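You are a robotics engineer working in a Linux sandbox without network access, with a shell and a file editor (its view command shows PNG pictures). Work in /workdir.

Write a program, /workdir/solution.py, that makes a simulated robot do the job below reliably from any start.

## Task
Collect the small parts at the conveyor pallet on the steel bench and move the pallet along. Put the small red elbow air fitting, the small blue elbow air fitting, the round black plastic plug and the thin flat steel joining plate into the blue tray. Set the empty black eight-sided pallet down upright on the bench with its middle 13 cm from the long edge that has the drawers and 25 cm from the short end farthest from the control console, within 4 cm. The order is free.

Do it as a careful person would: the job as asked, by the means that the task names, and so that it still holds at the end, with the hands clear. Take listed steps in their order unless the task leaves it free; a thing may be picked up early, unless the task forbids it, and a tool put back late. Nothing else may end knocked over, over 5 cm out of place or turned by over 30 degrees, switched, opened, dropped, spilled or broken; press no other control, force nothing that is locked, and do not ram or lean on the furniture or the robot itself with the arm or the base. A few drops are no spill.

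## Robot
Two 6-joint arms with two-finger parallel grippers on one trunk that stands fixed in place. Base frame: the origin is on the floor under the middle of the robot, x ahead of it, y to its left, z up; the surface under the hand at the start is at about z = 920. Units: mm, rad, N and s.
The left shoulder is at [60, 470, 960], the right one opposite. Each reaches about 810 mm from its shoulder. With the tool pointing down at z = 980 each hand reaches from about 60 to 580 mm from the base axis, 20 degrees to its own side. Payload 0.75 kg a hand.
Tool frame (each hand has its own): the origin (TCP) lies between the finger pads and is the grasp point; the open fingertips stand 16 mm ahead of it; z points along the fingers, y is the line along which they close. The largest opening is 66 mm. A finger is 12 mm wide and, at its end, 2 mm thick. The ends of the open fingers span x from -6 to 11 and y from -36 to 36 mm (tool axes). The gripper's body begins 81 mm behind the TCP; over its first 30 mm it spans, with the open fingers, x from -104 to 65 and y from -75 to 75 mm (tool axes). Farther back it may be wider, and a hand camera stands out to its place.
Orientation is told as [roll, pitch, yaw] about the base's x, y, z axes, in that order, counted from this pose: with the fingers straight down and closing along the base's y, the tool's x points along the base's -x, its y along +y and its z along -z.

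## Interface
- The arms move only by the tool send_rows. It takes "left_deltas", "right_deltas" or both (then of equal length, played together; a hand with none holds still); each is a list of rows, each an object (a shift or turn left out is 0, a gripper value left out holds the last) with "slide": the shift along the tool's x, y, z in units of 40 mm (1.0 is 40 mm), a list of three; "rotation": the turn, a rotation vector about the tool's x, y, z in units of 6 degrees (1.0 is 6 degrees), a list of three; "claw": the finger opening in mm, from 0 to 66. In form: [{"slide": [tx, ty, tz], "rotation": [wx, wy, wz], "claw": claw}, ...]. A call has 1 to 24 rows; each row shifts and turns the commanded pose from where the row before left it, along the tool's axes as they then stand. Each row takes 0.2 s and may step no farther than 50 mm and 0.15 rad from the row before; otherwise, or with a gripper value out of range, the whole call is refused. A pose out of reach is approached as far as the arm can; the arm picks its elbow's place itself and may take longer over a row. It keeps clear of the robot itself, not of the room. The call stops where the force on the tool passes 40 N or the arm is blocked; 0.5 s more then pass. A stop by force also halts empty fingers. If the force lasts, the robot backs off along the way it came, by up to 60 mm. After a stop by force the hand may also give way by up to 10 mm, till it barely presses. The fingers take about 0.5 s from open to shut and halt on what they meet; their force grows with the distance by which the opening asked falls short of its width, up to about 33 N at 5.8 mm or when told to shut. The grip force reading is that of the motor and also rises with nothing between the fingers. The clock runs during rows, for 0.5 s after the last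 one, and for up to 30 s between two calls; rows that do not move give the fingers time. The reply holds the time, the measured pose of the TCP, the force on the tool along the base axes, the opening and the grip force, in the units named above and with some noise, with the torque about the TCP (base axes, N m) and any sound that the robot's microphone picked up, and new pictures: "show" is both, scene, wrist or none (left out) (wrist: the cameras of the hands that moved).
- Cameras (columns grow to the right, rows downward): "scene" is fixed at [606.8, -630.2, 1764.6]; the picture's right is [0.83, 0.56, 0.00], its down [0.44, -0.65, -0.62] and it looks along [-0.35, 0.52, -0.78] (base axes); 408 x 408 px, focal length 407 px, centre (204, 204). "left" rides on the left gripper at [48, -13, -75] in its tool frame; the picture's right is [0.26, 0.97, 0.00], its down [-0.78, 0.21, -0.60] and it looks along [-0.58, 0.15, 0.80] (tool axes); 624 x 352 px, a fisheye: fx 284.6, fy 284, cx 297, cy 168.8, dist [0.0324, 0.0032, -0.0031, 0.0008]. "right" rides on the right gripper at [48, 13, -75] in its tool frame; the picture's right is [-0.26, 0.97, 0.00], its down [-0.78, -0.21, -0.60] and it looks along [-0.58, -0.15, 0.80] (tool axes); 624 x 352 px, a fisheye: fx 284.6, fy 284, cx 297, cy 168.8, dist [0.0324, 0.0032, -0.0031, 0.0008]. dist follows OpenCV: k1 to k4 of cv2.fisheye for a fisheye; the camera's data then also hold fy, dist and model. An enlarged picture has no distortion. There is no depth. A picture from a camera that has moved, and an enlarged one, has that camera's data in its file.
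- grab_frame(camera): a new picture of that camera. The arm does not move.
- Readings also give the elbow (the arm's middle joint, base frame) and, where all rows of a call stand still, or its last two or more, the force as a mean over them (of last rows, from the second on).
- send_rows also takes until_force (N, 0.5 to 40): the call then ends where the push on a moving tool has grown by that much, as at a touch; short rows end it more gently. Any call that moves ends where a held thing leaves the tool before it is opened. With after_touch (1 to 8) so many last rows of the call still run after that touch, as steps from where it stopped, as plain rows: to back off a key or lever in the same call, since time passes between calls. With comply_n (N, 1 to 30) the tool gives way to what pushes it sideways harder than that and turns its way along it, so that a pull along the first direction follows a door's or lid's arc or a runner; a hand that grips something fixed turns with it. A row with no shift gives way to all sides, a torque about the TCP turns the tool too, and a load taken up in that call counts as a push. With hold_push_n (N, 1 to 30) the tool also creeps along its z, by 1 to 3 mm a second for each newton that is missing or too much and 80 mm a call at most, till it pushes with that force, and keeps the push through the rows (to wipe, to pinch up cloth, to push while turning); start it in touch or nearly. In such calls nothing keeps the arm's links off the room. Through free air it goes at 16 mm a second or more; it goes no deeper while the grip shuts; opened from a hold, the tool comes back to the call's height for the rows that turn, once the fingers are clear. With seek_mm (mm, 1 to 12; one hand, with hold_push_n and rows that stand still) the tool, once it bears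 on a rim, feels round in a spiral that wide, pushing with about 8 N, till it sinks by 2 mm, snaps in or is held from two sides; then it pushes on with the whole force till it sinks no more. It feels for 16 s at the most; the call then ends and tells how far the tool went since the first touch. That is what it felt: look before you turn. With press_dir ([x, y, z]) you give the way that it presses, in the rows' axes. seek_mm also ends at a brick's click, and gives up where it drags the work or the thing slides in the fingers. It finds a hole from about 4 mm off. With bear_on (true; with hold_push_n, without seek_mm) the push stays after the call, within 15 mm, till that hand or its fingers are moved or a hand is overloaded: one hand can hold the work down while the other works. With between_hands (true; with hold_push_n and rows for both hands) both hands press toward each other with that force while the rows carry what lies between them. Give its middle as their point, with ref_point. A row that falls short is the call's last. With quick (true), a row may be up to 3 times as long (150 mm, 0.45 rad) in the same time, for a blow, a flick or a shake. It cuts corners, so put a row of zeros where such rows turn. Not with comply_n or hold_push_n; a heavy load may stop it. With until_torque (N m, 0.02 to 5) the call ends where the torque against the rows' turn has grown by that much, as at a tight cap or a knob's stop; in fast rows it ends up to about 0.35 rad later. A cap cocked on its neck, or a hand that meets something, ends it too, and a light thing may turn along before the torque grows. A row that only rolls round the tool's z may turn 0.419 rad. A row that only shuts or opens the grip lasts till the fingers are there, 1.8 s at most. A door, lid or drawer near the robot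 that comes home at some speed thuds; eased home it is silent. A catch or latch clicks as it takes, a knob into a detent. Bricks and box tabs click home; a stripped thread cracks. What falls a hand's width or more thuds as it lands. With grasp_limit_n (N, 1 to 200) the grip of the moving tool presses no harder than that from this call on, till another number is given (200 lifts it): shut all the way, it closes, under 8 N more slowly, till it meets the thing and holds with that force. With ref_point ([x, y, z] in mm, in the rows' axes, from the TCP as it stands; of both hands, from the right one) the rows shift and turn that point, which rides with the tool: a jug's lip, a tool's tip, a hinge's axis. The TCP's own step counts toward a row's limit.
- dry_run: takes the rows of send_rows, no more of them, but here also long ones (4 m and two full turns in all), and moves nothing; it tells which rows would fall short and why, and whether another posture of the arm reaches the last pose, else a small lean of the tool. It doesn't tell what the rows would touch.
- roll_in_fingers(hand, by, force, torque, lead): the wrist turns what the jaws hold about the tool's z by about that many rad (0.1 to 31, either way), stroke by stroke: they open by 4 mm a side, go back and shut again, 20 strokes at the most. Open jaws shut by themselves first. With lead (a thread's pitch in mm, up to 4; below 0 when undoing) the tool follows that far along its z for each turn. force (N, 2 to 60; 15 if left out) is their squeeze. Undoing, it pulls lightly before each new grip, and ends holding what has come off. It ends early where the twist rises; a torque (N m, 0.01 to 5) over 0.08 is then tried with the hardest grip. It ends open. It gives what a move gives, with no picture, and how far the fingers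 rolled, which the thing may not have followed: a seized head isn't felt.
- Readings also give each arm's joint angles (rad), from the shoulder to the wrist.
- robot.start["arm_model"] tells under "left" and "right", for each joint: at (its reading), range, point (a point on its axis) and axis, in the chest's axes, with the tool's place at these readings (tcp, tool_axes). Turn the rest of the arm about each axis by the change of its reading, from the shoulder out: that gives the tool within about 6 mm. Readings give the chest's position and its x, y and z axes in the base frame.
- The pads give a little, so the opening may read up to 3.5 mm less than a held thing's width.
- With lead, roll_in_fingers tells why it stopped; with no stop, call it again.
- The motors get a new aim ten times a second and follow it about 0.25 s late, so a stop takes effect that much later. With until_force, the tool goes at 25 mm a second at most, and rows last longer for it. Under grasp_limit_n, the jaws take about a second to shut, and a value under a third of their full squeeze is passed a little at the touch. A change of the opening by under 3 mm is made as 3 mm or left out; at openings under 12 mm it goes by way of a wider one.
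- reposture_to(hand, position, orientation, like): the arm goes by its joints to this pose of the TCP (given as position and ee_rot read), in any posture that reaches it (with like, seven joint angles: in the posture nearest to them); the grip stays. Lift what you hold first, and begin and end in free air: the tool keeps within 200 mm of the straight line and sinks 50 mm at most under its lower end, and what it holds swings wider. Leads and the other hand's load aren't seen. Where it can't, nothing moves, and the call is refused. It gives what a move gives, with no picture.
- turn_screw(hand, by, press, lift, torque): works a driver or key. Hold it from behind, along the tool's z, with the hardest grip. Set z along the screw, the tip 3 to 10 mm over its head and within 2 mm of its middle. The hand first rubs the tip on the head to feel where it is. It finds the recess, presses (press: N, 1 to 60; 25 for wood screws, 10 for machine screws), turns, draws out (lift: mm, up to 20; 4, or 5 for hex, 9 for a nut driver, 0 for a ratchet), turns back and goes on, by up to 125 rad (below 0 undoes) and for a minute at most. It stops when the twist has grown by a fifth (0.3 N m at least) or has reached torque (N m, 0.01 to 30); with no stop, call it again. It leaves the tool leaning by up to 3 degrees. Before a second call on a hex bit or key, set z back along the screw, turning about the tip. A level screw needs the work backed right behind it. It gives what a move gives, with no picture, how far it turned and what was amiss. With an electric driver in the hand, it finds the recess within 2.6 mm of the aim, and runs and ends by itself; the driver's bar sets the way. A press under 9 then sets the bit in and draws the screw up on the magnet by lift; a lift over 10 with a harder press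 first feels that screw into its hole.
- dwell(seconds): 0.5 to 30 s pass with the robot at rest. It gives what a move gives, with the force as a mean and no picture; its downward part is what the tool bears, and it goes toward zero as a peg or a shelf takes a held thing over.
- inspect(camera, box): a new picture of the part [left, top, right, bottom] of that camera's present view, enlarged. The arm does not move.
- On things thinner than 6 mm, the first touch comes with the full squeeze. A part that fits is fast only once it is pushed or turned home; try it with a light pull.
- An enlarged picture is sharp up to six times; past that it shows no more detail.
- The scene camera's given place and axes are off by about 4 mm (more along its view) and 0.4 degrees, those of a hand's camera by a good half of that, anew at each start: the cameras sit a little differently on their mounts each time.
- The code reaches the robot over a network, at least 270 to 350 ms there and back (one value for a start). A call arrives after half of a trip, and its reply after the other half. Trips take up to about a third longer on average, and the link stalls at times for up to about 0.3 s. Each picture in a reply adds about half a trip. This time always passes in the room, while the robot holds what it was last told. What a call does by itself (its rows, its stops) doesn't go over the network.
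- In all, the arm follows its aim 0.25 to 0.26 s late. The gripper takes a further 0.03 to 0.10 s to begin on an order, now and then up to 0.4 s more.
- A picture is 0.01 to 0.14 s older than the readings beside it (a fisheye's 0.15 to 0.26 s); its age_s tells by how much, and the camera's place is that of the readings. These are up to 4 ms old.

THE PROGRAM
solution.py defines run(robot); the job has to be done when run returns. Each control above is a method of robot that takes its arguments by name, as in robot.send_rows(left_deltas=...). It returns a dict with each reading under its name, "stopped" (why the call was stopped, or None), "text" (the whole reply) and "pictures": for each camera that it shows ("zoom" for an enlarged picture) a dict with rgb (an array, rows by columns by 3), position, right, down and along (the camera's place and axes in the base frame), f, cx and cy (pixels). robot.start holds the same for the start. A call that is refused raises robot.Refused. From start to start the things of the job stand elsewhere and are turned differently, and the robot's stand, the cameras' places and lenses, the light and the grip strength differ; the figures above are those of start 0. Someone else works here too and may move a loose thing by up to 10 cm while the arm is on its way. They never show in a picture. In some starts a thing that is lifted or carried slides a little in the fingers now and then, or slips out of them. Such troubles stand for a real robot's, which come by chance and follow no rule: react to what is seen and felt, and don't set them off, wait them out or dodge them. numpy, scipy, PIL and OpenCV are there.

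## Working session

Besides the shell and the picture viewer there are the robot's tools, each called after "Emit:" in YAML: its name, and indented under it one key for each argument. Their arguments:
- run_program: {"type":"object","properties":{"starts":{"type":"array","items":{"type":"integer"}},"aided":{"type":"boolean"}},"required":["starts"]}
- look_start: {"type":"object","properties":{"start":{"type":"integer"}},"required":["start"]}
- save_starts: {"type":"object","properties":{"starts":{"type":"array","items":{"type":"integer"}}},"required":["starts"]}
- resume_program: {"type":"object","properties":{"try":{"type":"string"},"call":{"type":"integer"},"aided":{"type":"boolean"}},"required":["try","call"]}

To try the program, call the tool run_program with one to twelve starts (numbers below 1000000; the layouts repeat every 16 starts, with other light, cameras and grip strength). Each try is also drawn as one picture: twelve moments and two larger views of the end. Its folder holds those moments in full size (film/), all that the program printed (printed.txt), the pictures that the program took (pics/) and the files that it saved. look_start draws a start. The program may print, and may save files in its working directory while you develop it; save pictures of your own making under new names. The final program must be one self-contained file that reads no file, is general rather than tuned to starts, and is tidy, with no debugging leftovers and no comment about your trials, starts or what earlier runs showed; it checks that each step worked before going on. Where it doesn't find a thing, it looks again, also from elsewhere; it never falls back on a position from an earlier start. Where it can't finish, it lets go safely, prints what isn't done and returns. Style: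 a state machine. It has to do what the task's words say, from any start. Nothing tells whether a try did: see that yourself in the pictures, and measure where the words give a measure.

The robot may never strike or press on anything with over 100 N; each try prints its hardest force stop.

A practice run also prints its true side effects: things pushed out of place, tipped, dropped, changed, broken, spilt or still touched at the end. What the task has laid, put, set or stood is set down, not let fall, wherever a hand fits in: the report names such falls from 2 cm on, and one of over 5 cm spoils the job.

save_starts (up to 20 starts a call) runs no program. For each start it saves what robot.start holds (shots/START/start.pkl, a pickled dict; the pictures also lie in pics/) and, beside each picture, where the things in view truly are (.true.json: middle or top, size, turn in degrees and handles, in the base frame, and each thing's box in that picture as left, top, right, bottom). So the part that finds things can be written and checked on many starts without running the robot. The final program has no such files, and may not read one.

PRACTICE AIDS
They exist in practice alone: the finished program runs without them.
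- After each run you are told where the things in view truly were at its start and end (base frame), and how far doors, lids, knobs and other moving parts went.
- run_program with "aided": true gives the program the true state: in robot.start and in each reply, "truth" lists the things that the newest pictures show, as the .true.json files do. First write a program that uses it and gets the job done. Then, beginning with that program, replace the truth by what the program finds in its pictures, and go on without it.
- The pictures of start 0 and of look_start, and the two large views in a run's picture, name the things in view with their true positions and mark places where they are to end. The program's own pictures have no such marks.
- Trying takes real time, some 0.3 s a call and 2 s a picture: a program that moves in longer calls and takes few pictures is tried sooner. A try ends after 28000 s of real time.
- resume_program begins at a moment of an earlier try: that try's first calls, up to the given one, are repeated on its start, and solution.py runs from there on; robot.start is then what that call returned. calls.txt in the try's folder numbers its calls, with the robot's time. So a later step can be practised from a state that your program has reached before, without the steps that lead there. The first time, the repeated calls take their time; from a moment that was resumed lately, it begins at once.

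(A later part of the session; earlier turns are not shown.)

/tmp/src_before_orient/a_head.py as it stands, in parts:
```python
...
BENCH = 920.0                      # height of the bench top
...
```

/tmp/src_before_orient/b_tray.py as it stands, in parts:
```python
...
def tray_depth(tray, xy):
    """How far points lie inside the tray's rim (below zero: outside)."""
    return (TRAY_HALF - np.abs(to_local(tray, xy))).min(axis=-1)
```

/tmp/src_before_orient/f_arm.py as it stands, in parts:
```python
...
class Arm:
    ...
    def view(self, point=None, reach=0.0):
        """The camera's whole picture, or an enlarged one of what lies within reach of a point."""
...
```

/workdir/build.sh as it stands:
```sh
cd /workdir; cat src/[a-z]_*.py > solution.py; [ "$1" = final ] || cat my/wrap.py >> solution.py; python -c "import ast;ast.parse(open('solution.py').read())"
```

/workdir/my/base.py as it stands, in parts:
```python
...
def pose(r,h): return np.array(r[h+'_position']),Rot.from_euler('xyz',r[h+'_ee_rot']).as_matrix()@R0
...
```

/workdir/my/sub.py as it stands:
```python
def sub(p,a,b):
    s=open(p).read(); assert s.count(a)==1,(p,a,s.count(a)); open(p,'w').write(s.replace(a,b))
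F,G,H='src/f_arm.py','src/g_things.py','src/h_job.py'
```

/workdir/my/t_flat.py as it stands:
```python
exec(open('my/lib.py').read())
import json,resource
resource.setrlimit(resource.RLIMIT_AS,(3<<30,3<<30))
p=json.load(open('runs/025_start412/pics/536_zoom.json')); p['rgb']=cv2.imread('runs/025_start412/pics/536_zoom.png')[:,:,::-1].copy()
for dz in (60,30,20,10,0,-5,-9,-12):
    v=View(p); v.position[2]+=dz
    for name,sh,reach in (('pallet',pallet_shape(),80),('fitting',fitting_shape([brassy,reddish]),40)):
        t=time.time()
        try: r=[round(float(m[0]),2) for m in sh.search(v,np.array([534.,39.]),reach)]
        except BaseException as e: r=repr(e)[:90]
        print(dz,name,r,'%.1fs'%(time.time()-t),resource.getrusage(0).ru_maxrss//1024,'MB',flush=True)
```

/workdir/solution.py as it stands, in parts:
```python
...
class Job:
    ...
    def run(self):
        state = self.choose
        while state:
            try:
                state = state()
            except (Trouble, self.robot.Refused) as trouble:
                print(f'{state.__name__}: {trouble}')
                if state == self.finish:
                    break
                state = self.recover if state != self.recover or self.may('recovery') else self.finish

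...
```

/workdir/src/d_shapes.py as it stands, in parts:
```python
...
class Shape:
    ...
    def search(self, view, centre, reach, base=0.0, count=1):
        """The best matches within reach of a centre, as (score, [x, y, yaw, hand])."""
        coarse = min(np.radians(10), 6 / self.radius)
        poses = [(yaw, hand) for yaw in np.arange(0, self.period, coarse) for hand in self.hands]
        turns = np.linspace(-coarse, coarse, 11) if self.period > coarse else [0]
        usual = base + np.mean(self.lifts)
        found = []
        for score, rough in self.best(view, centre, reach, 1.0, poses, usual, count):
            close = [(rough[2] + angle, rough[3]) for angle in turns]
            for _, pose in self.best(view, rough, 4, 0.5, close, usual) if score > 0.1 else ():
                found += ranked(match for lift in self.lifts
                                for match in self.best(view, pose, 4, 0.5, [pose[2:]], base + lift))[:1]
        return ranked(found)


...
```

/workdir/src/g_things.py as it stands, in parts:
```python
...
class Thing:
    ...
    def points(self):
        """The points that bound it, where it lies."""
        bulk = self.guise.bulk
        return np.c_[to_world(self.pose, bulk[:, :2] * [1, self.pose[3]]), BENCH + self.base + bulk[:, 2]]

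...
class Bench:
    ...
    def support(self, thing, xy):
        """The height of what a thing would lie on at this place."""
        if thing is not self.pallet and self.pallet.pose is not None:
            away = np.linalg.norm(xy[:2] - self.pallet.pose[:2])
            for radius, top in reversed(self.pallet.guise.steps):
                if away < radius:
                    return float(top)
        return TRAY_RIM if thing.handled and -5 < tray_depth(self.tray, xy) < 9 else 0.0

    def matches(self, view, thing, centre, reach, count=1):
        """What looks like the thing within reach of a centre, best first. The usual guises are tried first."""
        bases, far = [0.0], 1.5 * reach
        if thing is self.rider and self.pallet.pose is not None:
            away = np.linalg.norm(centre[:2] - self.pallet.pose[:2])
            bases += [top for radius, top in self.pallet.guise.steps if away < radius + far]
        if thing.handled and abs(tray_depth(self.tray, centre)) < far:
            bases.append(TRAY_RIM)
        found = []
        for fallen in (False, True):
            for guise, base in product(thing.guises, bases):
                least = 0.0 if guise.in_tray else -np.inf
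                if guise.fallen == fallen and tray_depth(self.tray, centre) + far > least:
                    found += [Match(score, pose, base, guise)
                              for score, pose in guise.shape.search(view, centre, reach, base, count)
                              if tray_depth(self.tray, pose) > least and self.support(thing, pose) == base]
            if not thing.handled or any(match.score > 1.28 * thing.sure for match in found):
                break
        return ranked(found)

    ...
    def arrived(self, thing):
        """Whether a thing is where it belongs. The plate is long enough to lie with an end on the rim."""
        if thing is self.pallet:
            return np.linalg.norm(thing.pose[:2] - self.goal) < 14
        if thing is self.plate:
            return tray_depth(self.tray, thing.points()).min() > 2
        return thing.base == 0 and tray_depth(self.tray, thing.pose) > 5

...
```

```bash
cd /workdir; python - <<'E'
exec(open('my/sub.py').read())
D='src/d_shapes.py'
sub(D,'''        """The best matches within reach of a centre, as (score, [x, y, yaw, hand])."""
''','''        """The best matches within reach of a centre, as (score, [x, y, yaw, hand]). It must be seen from above."""
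        if view.position[2] < BENCH + base + self.points[-1, 2] + 25:
            return []
''')
sub(G,'''        if thing is not self.pallet and self.pallet.pose is not None:
            away = np.linalg.norm(xy[:2] - self.pallet.pose[:2])
''','''        if thing is self.pallet:
            return 0.0
        if self.pallet.pose is not None:
            away = np.linalg.norm(xy[:2] - self.pallet.pose[:2])
''')
sub(G,'''        if thing.handled and abs(tray_depth(self.tray, centre)) < far:''','''        if thing is not self.pallet and thing.handled and abs(tray_depth(self.tray, centre)) < far:''')
E
timeout 400 python my/t_flat.py; awk 'length>120' src/*.py; cat src/c_calib.py
```

```text
60 pallet [] 1.5s 235 MB
60 fitting [0.13] 0.9s 235 MB
30 pallet [0.13] 2.6s 236 MB
30 fitting [0.45] 0.9s 236 MB
20 pallet [] 1.4s 236 MB
20 fitting [0.53] 0.9s 236 MB
10 pallet [] 0.0s 236 MB
10 fitting [0.59] 0.8s 236 MB
0 pallet [] 0.0s 236 MB
0 fitting [0.82] 0.8s 236 MB
-5 pallet [] 0.0s 236 MB
-5 fitting [0.72] 0.9s 236 MB
-9 pallet [] 0.0s 236 MB
-9 fitting [0.64] 0.9s 236 MB
-12 pallet [] 0.0s 236 MB
-12 fitting [0.58] 0.9s 236 MB


# ---------------------------------------------------------------- true pose of an arm

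PIXEL = 1 / 284     # about the angle of one pixel of a hand's camera
TIP_CORNERS = np.array([TIP + [x, y, 0] for y in (-OPEN / 2, OPEN / 2) for x in (-4.7, 4.7)])


class Truing:
    """How an arm's true pose and its camera's differ from what the motors tell.

    The errors are six joint offsets, the sag of three joints under the arm's weight,
    a shift and a turn of the camera on its mount, and how far glare eats into an outline.
    """

    SPREAD = np.r_[[0.05] * 6, [0.006] * 3, [2.5] * 3, [0.004] * 3, 0.002]
    USUAL = np.r_[[0.0] * 6, -0.005, 0.0, 0.007, [0.0] * 6, 0.004]
    SAGGING = [1, 2, 4]

    def __init__(self, chain, tool, view):
        self.chain = chain
        position, rot = tool
        self.mount = rot.T @ (view.position - position), rot.T @ view.axes
        self.errors = self.USUAL.copy()

    def joints_of(self, view, near):
        """The joint angles that were read when a picture was taken."""
        rot = view.axes @ self.mount[1].T
        return self.chain.inverse(view.position - rot @ self.mount[0], rot, near)

    def lever(self, q):
        """How much each sagging joint lifts the hand, as a measure of its load."""
        return self.chain.forward(q)[2][2, self.SAGGING] / 400

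    def offsets(self, lever, errors):
        offsets = errors[:6].copy()
        offsets[self.SAGGING] -= errors[6:9] * lever
        return offsets

    def tool(self, q):
        """The tool's true pose at these read joint angles."""
        return self.chain.forward(q + self.offsets(self.lever(q), self.errors))[:2]

    def on_mount(self, errors):
        return self.mount[0] + errors[9:12], turn(errors[12:15]) @ self.mount[1]

    def camera(self, q, errors=None, lever=None):
        """The camera's true place and axes at these read joint angles."""
        if errors is None:
            errors, lever = self.errors, self.lever(q)
        position, rot, _ = self.chain.forward(q + self.offsets(lever, errors))
        shift, axes = self.on_mount(errors)
        return position + rot @ shift, rot @ axes

    def fit(self, sightings, tips, tray):
        """Fits the errors to the tray's outlines (joints, rays) and the fingertips' rays.

        Gives the tray's pose and the share of each outline that agrees with the fit.
        """
        prior = np.r_[self.USUAL, tray]
        spread = np.r_[self.SPREAD, 6.0, 6.0, 0.015]
        levers = [self.lever(q) for q, _ in sightings]

        def outlines(x):
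            cameras = [self.camera(q, x, lever) for (q, _), lever in zip(sightings, levers)]
            return [(outline_misfit(rays @ axes.T, position, x[-3:]) + x[15]) / PIXEL
                    for (_, rays), (position, axes) in zip(sightings, cameras)]

        def misfit(x, scale):
            edges = np.concatenate(outlines(x))
            shift, axes = self.on_mount(x)
            corners = (TIP_CORNERS - shift) @ axes
            corners /= np.linalg.norm(corners, axis=1, keepdims=True)
            return np.r_[0.4 * np.sign(edges) * np.sqrt(np.log1p((edges / scale) ** 2)),
                         0.7 * np.ravel([corners - rays for rays in tips]) / PIXEL, (x - prior) / spread]

        x = prior.copy()
        for scale in (30, 10, 3, 1):
            x = least_squares(misfit, x, args=(scale,), x_scale=spread, max_nfev=25).x
        self.errors = x[:-3]
        return x[-3:], [np.mean(np.abs(edges) < 2) if len(edges) else 0 for edges in outlines(x)]

    def fingertips(self, view):
        """Rays (camera axes) to the four corners of the open fingertips, or None."""
        shift, axes = self.mount
        step = 0.2
        x, y = np.meshgrid(np.arange(-12, 20, step), np.arange(-48, 48, step))
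        points = np.dstack([x, y, np.full(x.shape, TIP[2])])
        shade = cv2.GaussianBlur(sample(view.rgb.max(axis=2), view.pixels((points - shift) @ axes)), (0, 0), 1)
        corners = []
        for corner in TIP_CORNERS:
            inward = -np.sign(corner[1])
            own = y * inward < -20
            finger = np.median(shade[own & (y * inward < -43) & (np.abs(x) < 3)])
            behind = np.percentile(shade[own & (y * inward > -26)], 5)
            if behind < 1.5 * finger + 10:
                return None
            dark = grown(grown(own & (shade < (finger + behind) / 2), -3), 3)
            found = blobs(dark, 1000)
            if not found:
                return None
            reach = y * inward + x * (0.5 if corner[0] > TIP[0] else -0.25)
            edge = points[found[0]][np.argsort(reach[found[0]])[-3:]].mean(axis=0)
            corners.append(edge)
        shape = np.array(corners) - TIP_CORNERS
        if np.abs(shape - shape.mean(axis=0)).max() > 2.5:
            return None
        rays = (corners - shift) @ axes
        return rays / np.linalg.norm(rays, axis=1, keepdims=True)
```

```bash
cd /workdir; python - <<'E'
exec(open('my/sub.py').read())
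sub(H,'except (Trouble, self.robot.Refused) as trouble:','except (Trouble, ValueError, cv2.error, self.robot.Refused) as trouble:')
E
sh build.sh final; awk 'length>120' solution.py; python -m pyflakes solution.py 2>&1 | head; wc solution.py; python - <<'E'
import re,ast
s=open('/workdir/solution.py').read()
t=ast.parse(s)
names=[n.name for n in ast.walk(t) if isinstance(n,(ast.FunctionDef,ast.ClassDef))]+[x.id for n in t.body if isinstance(n,ast.Assign) for tg in n.targets for x in ast.walk(tg) if isinstance(x,ast.Name)]
print([n for n in set(names) if len(re.findall(r'\b'+n+r'\b',s))<2])
E
cp solution.py my/final_b.py
```

```text
python3.13: No module named pyflakes
 1520  8699 70880 solution.py
[]
```

Emit:
run_program:
  starts: [2000,2017,2034,2051,2068,2085,2102,2119]

```text
start 2000: the program ran to its end; ended at 663 s after 412 calls; force stops 0; side effects: none; picture: runs/026_start2000/film.png
truly, at the start (base frame, mm): air fitting middle [370.0, 102.0, 991.0], turned -154.0 degrees; hub tray middle [455.0, -140.0, 931.0], turned 180.0 degrees; air fitting middle [551.0, -365.0, 927.0], turned 151.0 degrees; plastic plug middle [330.0, -458.0, 923.0], turned -82.0 degrees; joining plate middle [449.0, -415.0, 921.0], turned -120.0 degrees; conveyor pallet middle [370.0, 99.0, 952.0], turned -154.0 degrees; bench front strip top [425.0, -500.0, 920.0], turned 180.0 degrees; fittings drawer middle [448.0, -280.0, 783.0], slid to 0.0 (shut 0.0, open 320.0); sponge middle [620.0, -525.0, 936.0]
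truly, at the end (base frame, mm): air fitting middle [353.0, -80.0, 931.0], turned -145.0 degrees; hub tray middle [454.0, -138.0, 931.0], turned 180.0 degrees; air fitting middle [407.0, -118.0, 931.0], turned 140.0 degrees; plastic plug middle [344.0, -194.0, 927.0], turned -40.0 degrees; joining plate middle [433.0, -197.0, 925.0], turned -90.0 degrees; conveyor pallet middle [436.0, 248.0, 952.0], turned -154.0 degrees; bench front strip top [425.0, -500.0, 920.0], turned 180.0 degrees; start button middle [596.0, -622.0, 1001.0], slid to -0.0 (shut 0.0, open 4.0); reset button middle [596.0, -807.0, 1001.0], slid to -0.0 (shut 0.0, open 4.0)
truly, parts that move: fittings drawer slides from 0 (shut) to 320 (open) mm: 0 at the start, 0 to 0 on the way, 0 at the end; stop button slides from 0 (shut) to 4 (open) mm: -0 at the start, -0 to -0 on the way, -0 at the end; jog button slides from 0 (shut) to 4 (open) mm: -0 at the start, -0 to -0 on the way, -0 at the end; reset button slides from 0 (shut) to 4 (open) mm: -0 at the start, -0 to -0 on the way, -0 at the end; start button slides from 0 (shut) to 4 (open) mm: -0 at the start, -0 to -0 on the way, -0 at the end; speed switch turns from 0 (shut) to 90 (open) degrees: 0 at the start, 0 to 0 on the way, 0 at the end; mode switch turns from 0 (shut) to 90 (open) degrees: 0 at the start, 0 to 0 on the way, 0 at the end; tools drawer slides from 0 (shut) to 320 (open) mm: 0 at the start, 0 to 0 on the way, 0 at the end
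All parts are in the tray and the pallet is in place.

start 2017: the program ran to its end; ended at 663 s after 408 calls; force stops 0; side effects: none; picture: runs/026_start2017/film.png
truly, at the start (base frame, mm): air fitting middle [436.0, 132.0, 991.0], turned 174.0 degrees; hub tray middle [486.0, -155.0, 931.0], turned 175.0 degrees; air fitting middle [453.0, -395.0, 927.0], turned -74.0 degrees; plastic plug middle [401.0, -399.0, 923.0], turned -178.0 degrees; joining plate middle [487.0, -306.0, 921.0], turned -82.0 degrees; conveyor pallet middle [434.0, 130.0, 952.0], turned 174.0 degrees; bench front strip top [475.0, -500.0, 920.0], turned -180.0 degrees; fittings drawer middle [498.0, -280.0, 783.0], slid to 0.0 (shut 0.0, open 320.0)
truly, at the end (base frame, mm): air fitting middle [370.0, -64.0, 931.0], turned -149.0 degrees; hub tray middle [486.0, -155.0, 931.0], turned 175.0 degrees; air fitting middle [499.0, -215.0, 931.0], turned -59.0 degrees; plastic plug middle [422.0, -213.0, 927.0], turned -155.0 degrees; joining plate middle [399.0, -127.0, 925.0], turned -45.0 degrees; conveyor pallet middle [478.0, 248.0, 952.0], turned 174.0 degrees; bench front strip top [475.0, -500.0, 920.0], turned -180.0 degrees
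truly, parts that move: fittings drawer slides from 0 (shut) to 320 (open) mm: 0 at the start, 0 to 0 on the way, 0 at the end; start button slides from 0 (shut) to 4 (open) mm: -0 at the start, -0 to -0 on the way, -0 at the end; speed switch turns from 0 (shut) to 90 (open) degrees: 0 at the start, 0 to 0 on the way, 0 at the end; stop button slides from 0 (shut) to 4 (open) mm: -0 at the start, -0 to -0 on the way, -0 at the end; mode switch turns from 0 (shut) to 90 (open) degrees: 0 at the start, 0 to 0 on the way, 0 at the end; tools drawer slides from 0 (shut) to 320 (open) mm: 0 at the start, 0 to 0 on the way, 0 at the end; jog button slides from 0 (shut) to 4 (open) mm: -0 at the start, -0 to -0 on the way, -0 at the end
All parts are in the tray and the pallet is in place.

start 2034: the program ran to its end; ended at 663 s after 411 calls; force stops 0; side effects: none; picture: runs/026_start2034/film.png
truly, at the start (base frame, mm): air fitting middle [359.0, 162.0, 991.0], turned -17.0 degrees; hub tray middle [405.0, -90.0, 931.0], turned -180.0 degrees; air fitting middle [398.0, -309.0, 927.0], turned -50.0 degrees; plastic plug middle [271.0, -246.0, 923.0], turned -45.0 degrees; joining plate middle [307.0, -335.0, 921.0], turned -88.0 degrees; conveyor pallet middle [361.0, 164.0, 952.0], turned -17.0 degrees; bench front strip top [375.0, -450.0, 920.0], turned -180.0 degrees; fittings drawer middle [398.0, -230.0, 783.0], slid to 0.0 (shut 0.0, open 320.0); square washer middle [350.0, -310.0, 760.0], turned -169.0 degrees; tools drawer middle [398.0, 250.0, 783.0], slid to 0.0 (shut 0.0, open 320.0); square washer middle [350.0, -370.0, 760.0], turned -147.0 degrees; sponge middle [570.0, -475.0, 936.0]
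truly, at the end (base frame, mm): air fitting middle [386.0, -35.0, 931.0], turned 29.0 degrees; hub tray middle [405.0, -89.0, 931.0], turned -180.0 degrees; air fitting middle [321.0, -74.0, 931.0], turned -31.0 degrees; plastic plug middle [298.0, -146.0, 927.0], turned -39.0 degrees; joining plate middle [386.0, -148.0, 925.0], turned -80.0 degrees; conveyor pallet middle [381.0, 299.0, 952.0], turned -18.0 degrees; bench front strip top [375.0, -450.0, 920.0], turned -180.0 degrees; reset button middle [546.0, -757.0, 1001.0], slid to -0.0 (shut 0.0, open 4.0); push button middle [546.0, -818.0, 1001.0], slid to -0.0 (shut 0.0, open 4.0); mode switch middle [617.0, -656.0, 1005.0], turned to 0.0 degrees (shut 0.0, open 90.0); sponge middle [570.0, -475.0, 936.0]
truly, parts that move: fittings drawer slides from 0 (shut) to 320 (open) mm: 0 at the start, 0 to 0 on the way, 0 at the end; tools drawer slides from 0 (shut) to 320 (open) mm: 0 at the start, 0 to 0 on the way, 0 at the end; start button slides from 0 (shut) to 4 (open) mm: -0 at the start, -0 to -0 on the way, -0 at the end; mode switch turns from 0 (shut) to 90 (open) degrees: 0 at the start, 0 to 0 on the way, 0 at the end; speed switch turns from 0 (shut) to 90 (open) degrees: 0 at the start, 0 to 0 on the way, 0 at the end; gate switch turns from 0 (shut) to 90 (open) degrees: 0 at the start, 0 to 0 on the way, 0 at the end; stop button slides from 0 (shut) to 4 (open) mm: -0 at the start, -0 to -0 on the way, -0 at the end; jog button slides from 0 (shut) to 4 (open) mm: -0 at the start, -0 to -0 on the way, -0 at the end
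All parts are in the tray and the pallet is in place.

start 2051: the program ran to its end; ended at 767 s after 478 calls; force stops 0; side effects: joining plate was let fall 4 cm into its place; picture: runs/026_start2051/film.png
truly, at the start (base frame, mm): air fitting middle [427.0, 101.0, 991.0], turned -20.0 degrees; hub tray middle [455.0, -140.0, 931.0], turned 180.0 degrees; air fitting middle [471.0, -385.0, 927.0], turned 141.0 degrees; plastic plug middle [397.0, -426.0, 923.0], turned 58.0 degrees; joining plate middle [328.0, -398.0, 921.0], turned 0.0 degrees; conveyor pallet middle [429.0, 103.0, 952.0], turned -20.0 degrees; bench front strip top [425.0, -500.0, 920.0], turned 180.0 degrees; fittings drawer middle [448.0, -280.0, 783.0], slid to 0.0 (shut 0.0, open 320.0); sponge middle [620.0, -525.0, 936.0]
truly, at the end (base frame, mm): air fitting middle [368.0, -88.0, 931.0], turned -62.0 degrees; hub tray middle [455.0, -140.0, 931.0], turned 180.0 degrees; air fitting middle [450.0, -195.0, 931.0], turned 126.0 degrees; plastic plug middle [369.0, -197.0, 927.0], turned 115.0 degrees; joining plate middle [393.0, -204.0, 929.0], turned -44.0 degrees; conveyor pallet middle [430.0, 248.0, 952.0], turned -20.0 degrees; bench front strip top [425.0, -500.0, 920.0], turned 180.0 degrees; start button middle [596.0, -622.0, 1001.0], slid to -0.0 (shut 0.0, open 4.0); reset button middle [596.0, -807.0, 1001.0], slid to -0.0 (shut 0.0, open 4.0)
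truly, parts that move: fittings drawer slides from 0 (shut) to 320 (open) mm: 0 at the start, 0 to 0 on the way, 0 at the end; jog button slides from 0 (shut) to 4 (open) mm: -0 at the start, -0 to -0 on the way, -0 at the end; reset button slides from 0 (shut) to 4 (open) mm: -0 at the start, -0 to -0 on the way, -0 at the end; speed switch turns from 0 (shut) to 90 (open) degrees: 0 at the start, 0 to 0 on the way, 0 at the end; start button slides from 0 (shut) to 4 (open) mm: -0 at the start, -0 to -0 on the way, -0 at the end; stop button slides from 0 (shut) to 4 (open) mm: -0 at the start, -0 to -0 on the way, -0 at the end; mode switch turns from 0 (shut) to 90 (open) degrees: 0 at the start, 0 to 0 on the way, 0 at the end; tools drawer slides from 0 (shut) to 320 (open) mm: 0 at the start, 0 to 0 on the way, 0 at the end
aim: the plastic plug is no longer there
carry: it slipped out of the fingers
carry: it slipped out of the fingers
carry: it slipped out of the fingers
All parts are in the tray and the pallet is in place.

start 2068: the program ran to its end; ended at 665 s after 410 calls; force stops 0; side effects: none; picture: runs/026_start2068/film.png
truly, at the start (base frame, mm): air fitting middle [378.0, 132.0, 991.0], turned -151.0 degrees; hub tray middle [405.0, -140.0, 931.0], turned -180.0 degrees; air fitting middle [379.0, -431.0, 927.0], turned 148.0 degrees; plastic plug middle [276.0, -361.0, 923.0], turned 102.0 degrees; joining plate middle [415.0, -364.0, 921.0], turned -91.0 degrees; conveyor pallet middle [378.0, 129.0, 952.0], turned -151.0 degrees; bench front strip top [375.0, -500.0, 920.0], turned -180.0 degrees; fittings drawer middle [398.0, -280.0, 783.0], slid to 0.0 (shut 0.0, open 320.0)
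truly, at the end (base frame, mm): air fitting middle [292.0, -76.0, 931.0], turned -174.0 degrees; hub tray middle [403.0, -138.0, 931.0], turned 180.0 degrees; air fitting middle [378.0, -118.0, 931.0], turned 138.0 degrees; plastic plug middle [297.0, -200.0, 927.0], turned 127.0 degrees; joining plate middle [403.0, -198.0, 925.0], turned -86.0 degrees; conveyor pallet middle [387.0, 247.0, 952.0], turned -152.0 degrees; bench front strip top [375.0, -500.0, 920.0], turned -180.0 degrees; start button middle [546.0, -622.0, 1001.0], slid to -0.0 (shut 0.0, open 4.0); reset button middle [546.0, -807.0, 1001.0], slid to -0.0 (shut 0.0, open 4.0); speed switch middle [617.0, -630.0, 1005.0], turned to 0.0 degrees (shut 0.0, open 90.0); push button middle [546.0, -868.0, 1001.0], slid to -0.0 (shut 0.0, open 4.0); mode switch middle [617.0, -706.0, 1005.0], turned to 0.0 degrees (shut 0.0, open 90.0); sponge middle [570.0, -525.0, 936.0]; gate switch middle [617.0, -784.0, 1005.0], turned to 0.0 degrees (shut 0.0, open 90.0)
truly, parts that move: fittings drawer slides from 0 (shut) to 320 (open) mm: 0 at the start, 0 to 0 on the way, 0 at the end; start button slides from 0 (shut) to 4 (open) mm: -0 at the start, -0 to -0 on the way, -0 at the end; speed switch turns from 0 (shut) to 90 (open) degrees: 0 at the start, 0 to 0 on the way, 0 at the end; tools drawer slides from 0 (shut) to 320 (open) mm: 0 at the start, 0 to 0 on the way, 0 at the end; stop button slides from 0 (shut) to 4 (open) mm: -0 at the start, -0 to -0 on the way, -0 at the end; jog button slides from 0 (shut) to 4 (open) mm: -0 at the start, -0 to -0 on the way, -0 at the end; mode switch turns from 0 (shut) to 90 (open) degrees: 0 at the start, 0 to 0 on the way, 0 at the end; gate switch turns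 from 0 (shut) to 90 (open) degrees: 0 at the start, 0 to 0 on the way, 0 at the end
All parts are in the tray and the pallet is in place.

start 2085: the program ran to its end; ended at 698 s after 420 calls; force stops 0; side effects: none; picture: runs/026_start2085/film.png
truly, at the start (base frame, mm): air fitting middle [411.0, 142.0, 991.0], turned -23.0 degrees; hub tray middle [405.0, -90.0, 931.0], turned 180.0 degrees; air fitting middle [366.0, -245.0, 927.0], turned -82.0 degrees; plastic plug middle [339.0, -366.0, 923.0], turned 73.0 degrees; joining plate middle [368.0, -316.0, 921.0], turned -134.0 degrees; conveyor pallet middle [413.0, 144.0, 952.0], turned -23.0 degrees; bench front strip top [375.0, -450.0, 920.0], turned 180.0 degrees; fittings drawer middle [398.0, -230.0, 783.0], slid to 0.0 (shut 0.0, open 320.0); sponge middle [570.0, -475.0, 936.0]; tools drawer middle [398.0, 250.0, 783.0], slid to 0.0 (shut 0.0, open 320.0)
truly, at the end (base frame, mm): air fitting middle [298.0, -35.0, 931.0], turned 22.0 degrees; hub tray middle [405.0, -90.0, 931.0], turned 180.0 degrees; air fitting middle [487.0, -150.0, 931.0], turned -52.0 degrees; plastic plug middle [322.0, -149.0, 927.0], turned 130.0 degrees; joining plate middle [404.0, -149.0, 925.0], turned -81.0 degrees; conveyor pallet middle [383.0, 298.0, 952.0], turned -24.0 degrees; bench front strip top [375.0, -450.0, 920.0], turned 180.0 degrees; stop button middle [546.0, -634.0, 1001.0], slid to -0.0 (shut 0.0, open 4.0); start button middle [546.0, -572.0, 1001.0], slid to -0.0 (shut 0.0, open 4.0); reset button middle [546.0, -757.0, 1001.0], slid to -0.0 (shut 0.0, open 4.0); push button middle [546.0, -818.0, 1001.0], slid to -0.0 (shut 0.0, open 4.0); mode switch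 middle [616.0, -657.0, 1005.0], turned to 0.0 degrees (shut 0.0, open 90.0); speed switch middle [616.0, -580.0, 1005.0], turned to 0.0 degrees (shut 0.0, open 90.0); gate switch middle [616.0, -734.0, 1005.0], turned to 0.0 degrees (shut 0.0, open 90.0); sponge middle [570.0, -475.0, 936.0]
truly, parts that move: fittings drawer slides from 0 (shut) to 320 (open) mm: 0 at the start, 0 to 0 on the way, 0 at the end; tools drawer slides from 0 (shut) to 320 (open) mm: 0 at the start, 0 to 0 on the way, 0 at the end; stop button slides from 0 (shut) to 4 (open) mm: -0 at the start, -0 to -0 on the way, -0 at the end; start button slides from 0 (shut) to 4 (open) mm: -0 at the start, -0 to -0 on the way, -0 at the end; mode switch turns from 0 (shut) to 90 (open) degrees: 0 at the start, 0 to 0 on the way, 0 at the end; speed switch turns from 0 (shut) to 90 (open) degrees: 0 at the start, 0 to 0 on the way, 0 at the end; gate switch turns from 0 (shut) to 90 (open) degrees: 0 at the start, 0 to 0 on the way, 0 at the end; jog button slides from 0 (shut) to 4 (open) mm: -0 at the start, -0 to -0 on the way, -0 at the end
aim: the plastic plug is no longer there
All parts are in the tray and the pallet is in place.

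start 2102: the program ran to its end; ended at 674 s after 402 calls; force stops 0; side effects: none; picture: runs/026_start2102/film.png
truly, at the start (base frame, mm): air fitting middle [464.0, 142.0, 991.0], turned -33.0 degrees; hub tray middle [505.0, -90.0, 931.0], turned -180.0 degrees; air fitting middle [605.0, -265.0, 927.0], turned 113.0 degrees; plastic plug middle [386.0, -301.0, 923.0], turned -52.0 degrees; joining plate middle [462.0, -291.0, 921.0], turned -121.0 degrees; conveyor pallet middle [467.0, 143.0, 952.0], turned -33.0 degrees; bench front strip top [475.0, -450.0, 920.0], turned -180.0 degrees; fittings drawer middle [498.0, -230.0, 783.0], slid to 0.0 (shut 0.0, open 320.0)
truly, at the end (base frame, mm): air fitting middle [414.0, -30.0, 931.0], turned -56.0 degrees; hub tray middle [502.0, -84.0, 931.0], turned 180.0 degrees; air fitting middle [542.0, -120.0, 931.0], turned 123.0 degrees; plastic plug middle [394.0, -141.0, 927.0], turned -33.0 degrees; joining plate middle [458.0, -143.0, 925.0], turned -86.0 degrees; conveyor pallet middle [481.0, 300.0, 952.0], turned -33.0 degrees; bench front strip top [475.0, -450.0, 920.0], turned -180.0 degrees; stop button middle [646.0, -633.0, 1001.0], slid to -0.0 (shut 0.0, open 4.0); jog button middle [646.0, -695.0, 1001.0], slid to -0.0 (shut 0.0, open 4.0); start button middle [646.0, -572.0, 1001.0], slid to -0.0 (shut 0.0, open 4.0)
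truly, parts that move: fittings drawer slides from 0 (shut) to 320 (open) mm: 0 at the start, 0 to 0 on the way, 0 at the end; stop button slides from 0 (shut) to 4 (open) mm: -0 at the start, -0 to -0 on the way, -0 at the end; start button slides from 0 (shut) to 4 (open) mm: -0 at the start, -0 to -0 on the way, -0 at the end; speed switch turns from 0 (shut) to 90 (open) degrees: 0 at the start, 0 to 0 on the way, 0 at the end; jog button slides from 0 (shut) to 4 (open) mm: -0 at the start, -0 to -0 on the way, -0 at the end; mode switch turns from 0 (shut) to 90 (open) degrees: 0 at the start, 0 to 0 on the way, 0 at the end; reset button slides from 0 (shut) to 4 (open) mm: -0 at the start, -0 to -0 on the way, -0 at the end; tools drawer slides from 0 (shut) to 320 (open) mm: 0 at the start, 0 to 0 on the way, 0 at the end
All parts are in the tray and the pallet is in place.

start 2119: the program ran to its end; ended at 674 s after 418 calls; force stops 0; side effects: none; picture: runs/026_start2119/film.png
truly, at the start (base frame, mm): air fitting middle [449.0, 229.0, 991.0], turned 121.0 degrees; hub tray middle [379.0, -82.0, 931.0], turned -178.0 degrees; air fitting middle [472.0, -261.0, 927.0], turned 164.0 degrees; plastic plug middle [393.0, -299.0, 923.0], turned -18.0 degrees; joining plate middle [440.0, -344.0, 921.0], turned 116.0 degrees; conveyor pallet middle [446.0, 229.0, 952.0], turned 121.0 degrees; bench front strip top [375.0, -450.0, 920.0], turned 180.0 degrees; fittings drawer middle [398.0, -230.0, 783.0], slid to 0.0 (shut 0.0, open 320.0); tools drawer middle [398.0, 250.0, 783.0], slid to 0.0 (shut 0.0, open 320.0)
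truly, at the end (base frame, mm): air fitting middle [356.0, -23.0, 931.0], turned 28.0 degrees; hub tray middle [379.0, -82.0, 931.0], turned -178.0 degrees; air fitting middle [269.0, -49.0, 931.0], turned 153.0 degrees; plastic plug middle [384.0, -147.0, 927.0], turned 15.0 degrees; joining plate middle [292.0, -124.0, 925.0], turned 145.0 degrees; conveyor pallet middle [383.0, 298.0, 952.0], turned 122.0 degrees; bench front strip top [375.0, -450.0, 920.0], turned 180.0 degrees; stop button middle [546.0, -634.0, 1001.0], slid to -0.0 (shut 0.0, open 4.0); reset button middle [546.0, -757.0, 1001.0], slid to -0.0 (shut 0.0, open 4.0); push button middle [546.0, -818.0, 1001.0], slid to -0.0 (shut 0.0, open 4.0); mode switch middle [616.0, -657.0, 1005.0], turned to 0.0 degrees (shut 0.0, open 90.0); speed switch middle [616.0, -580.0, 1005.0], turned to 0.0 degrees (shut 0.0, open 90.0)
truly, parts that move: fittings drawer slides from 0 (shut) to 320 (open) mm: 0 at the start, 0 to 0 on the way, 0 at the end; tools drawer slides from 0 (shut) to 320 (open) mm: 0 at the start, 0 to 0 on the way, 0 at the end; stop button slides from 0 (shut) to 4 (open) mm: -0 at the start, -0 to -0 on the way, -0 at the end; start button slides from 0 (shut) to 4 (open) mm: -0 at the start, -0 to -0 on the way, -0 at the end; mode switch turns from 0 (shut) to 90 (open) degrees: 0 at the start, 0 to 0 on the way, 0 at the end; speed switch turns from 0 (shut) to 90 (open) degrees: 0 at the start, 0 to 0 on the way, 0 at the end; reset button slides from 0 (shut) to 4 (open) mm: -0 at the start, -0 to -0 on the way, -0 at the end; gate switch turns from 0 (shut) to 90 (open) degrees: 0 at the start, 0 to 0 on the way, 0 at the end
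All parts are in the tray and the pallet is in place.
```

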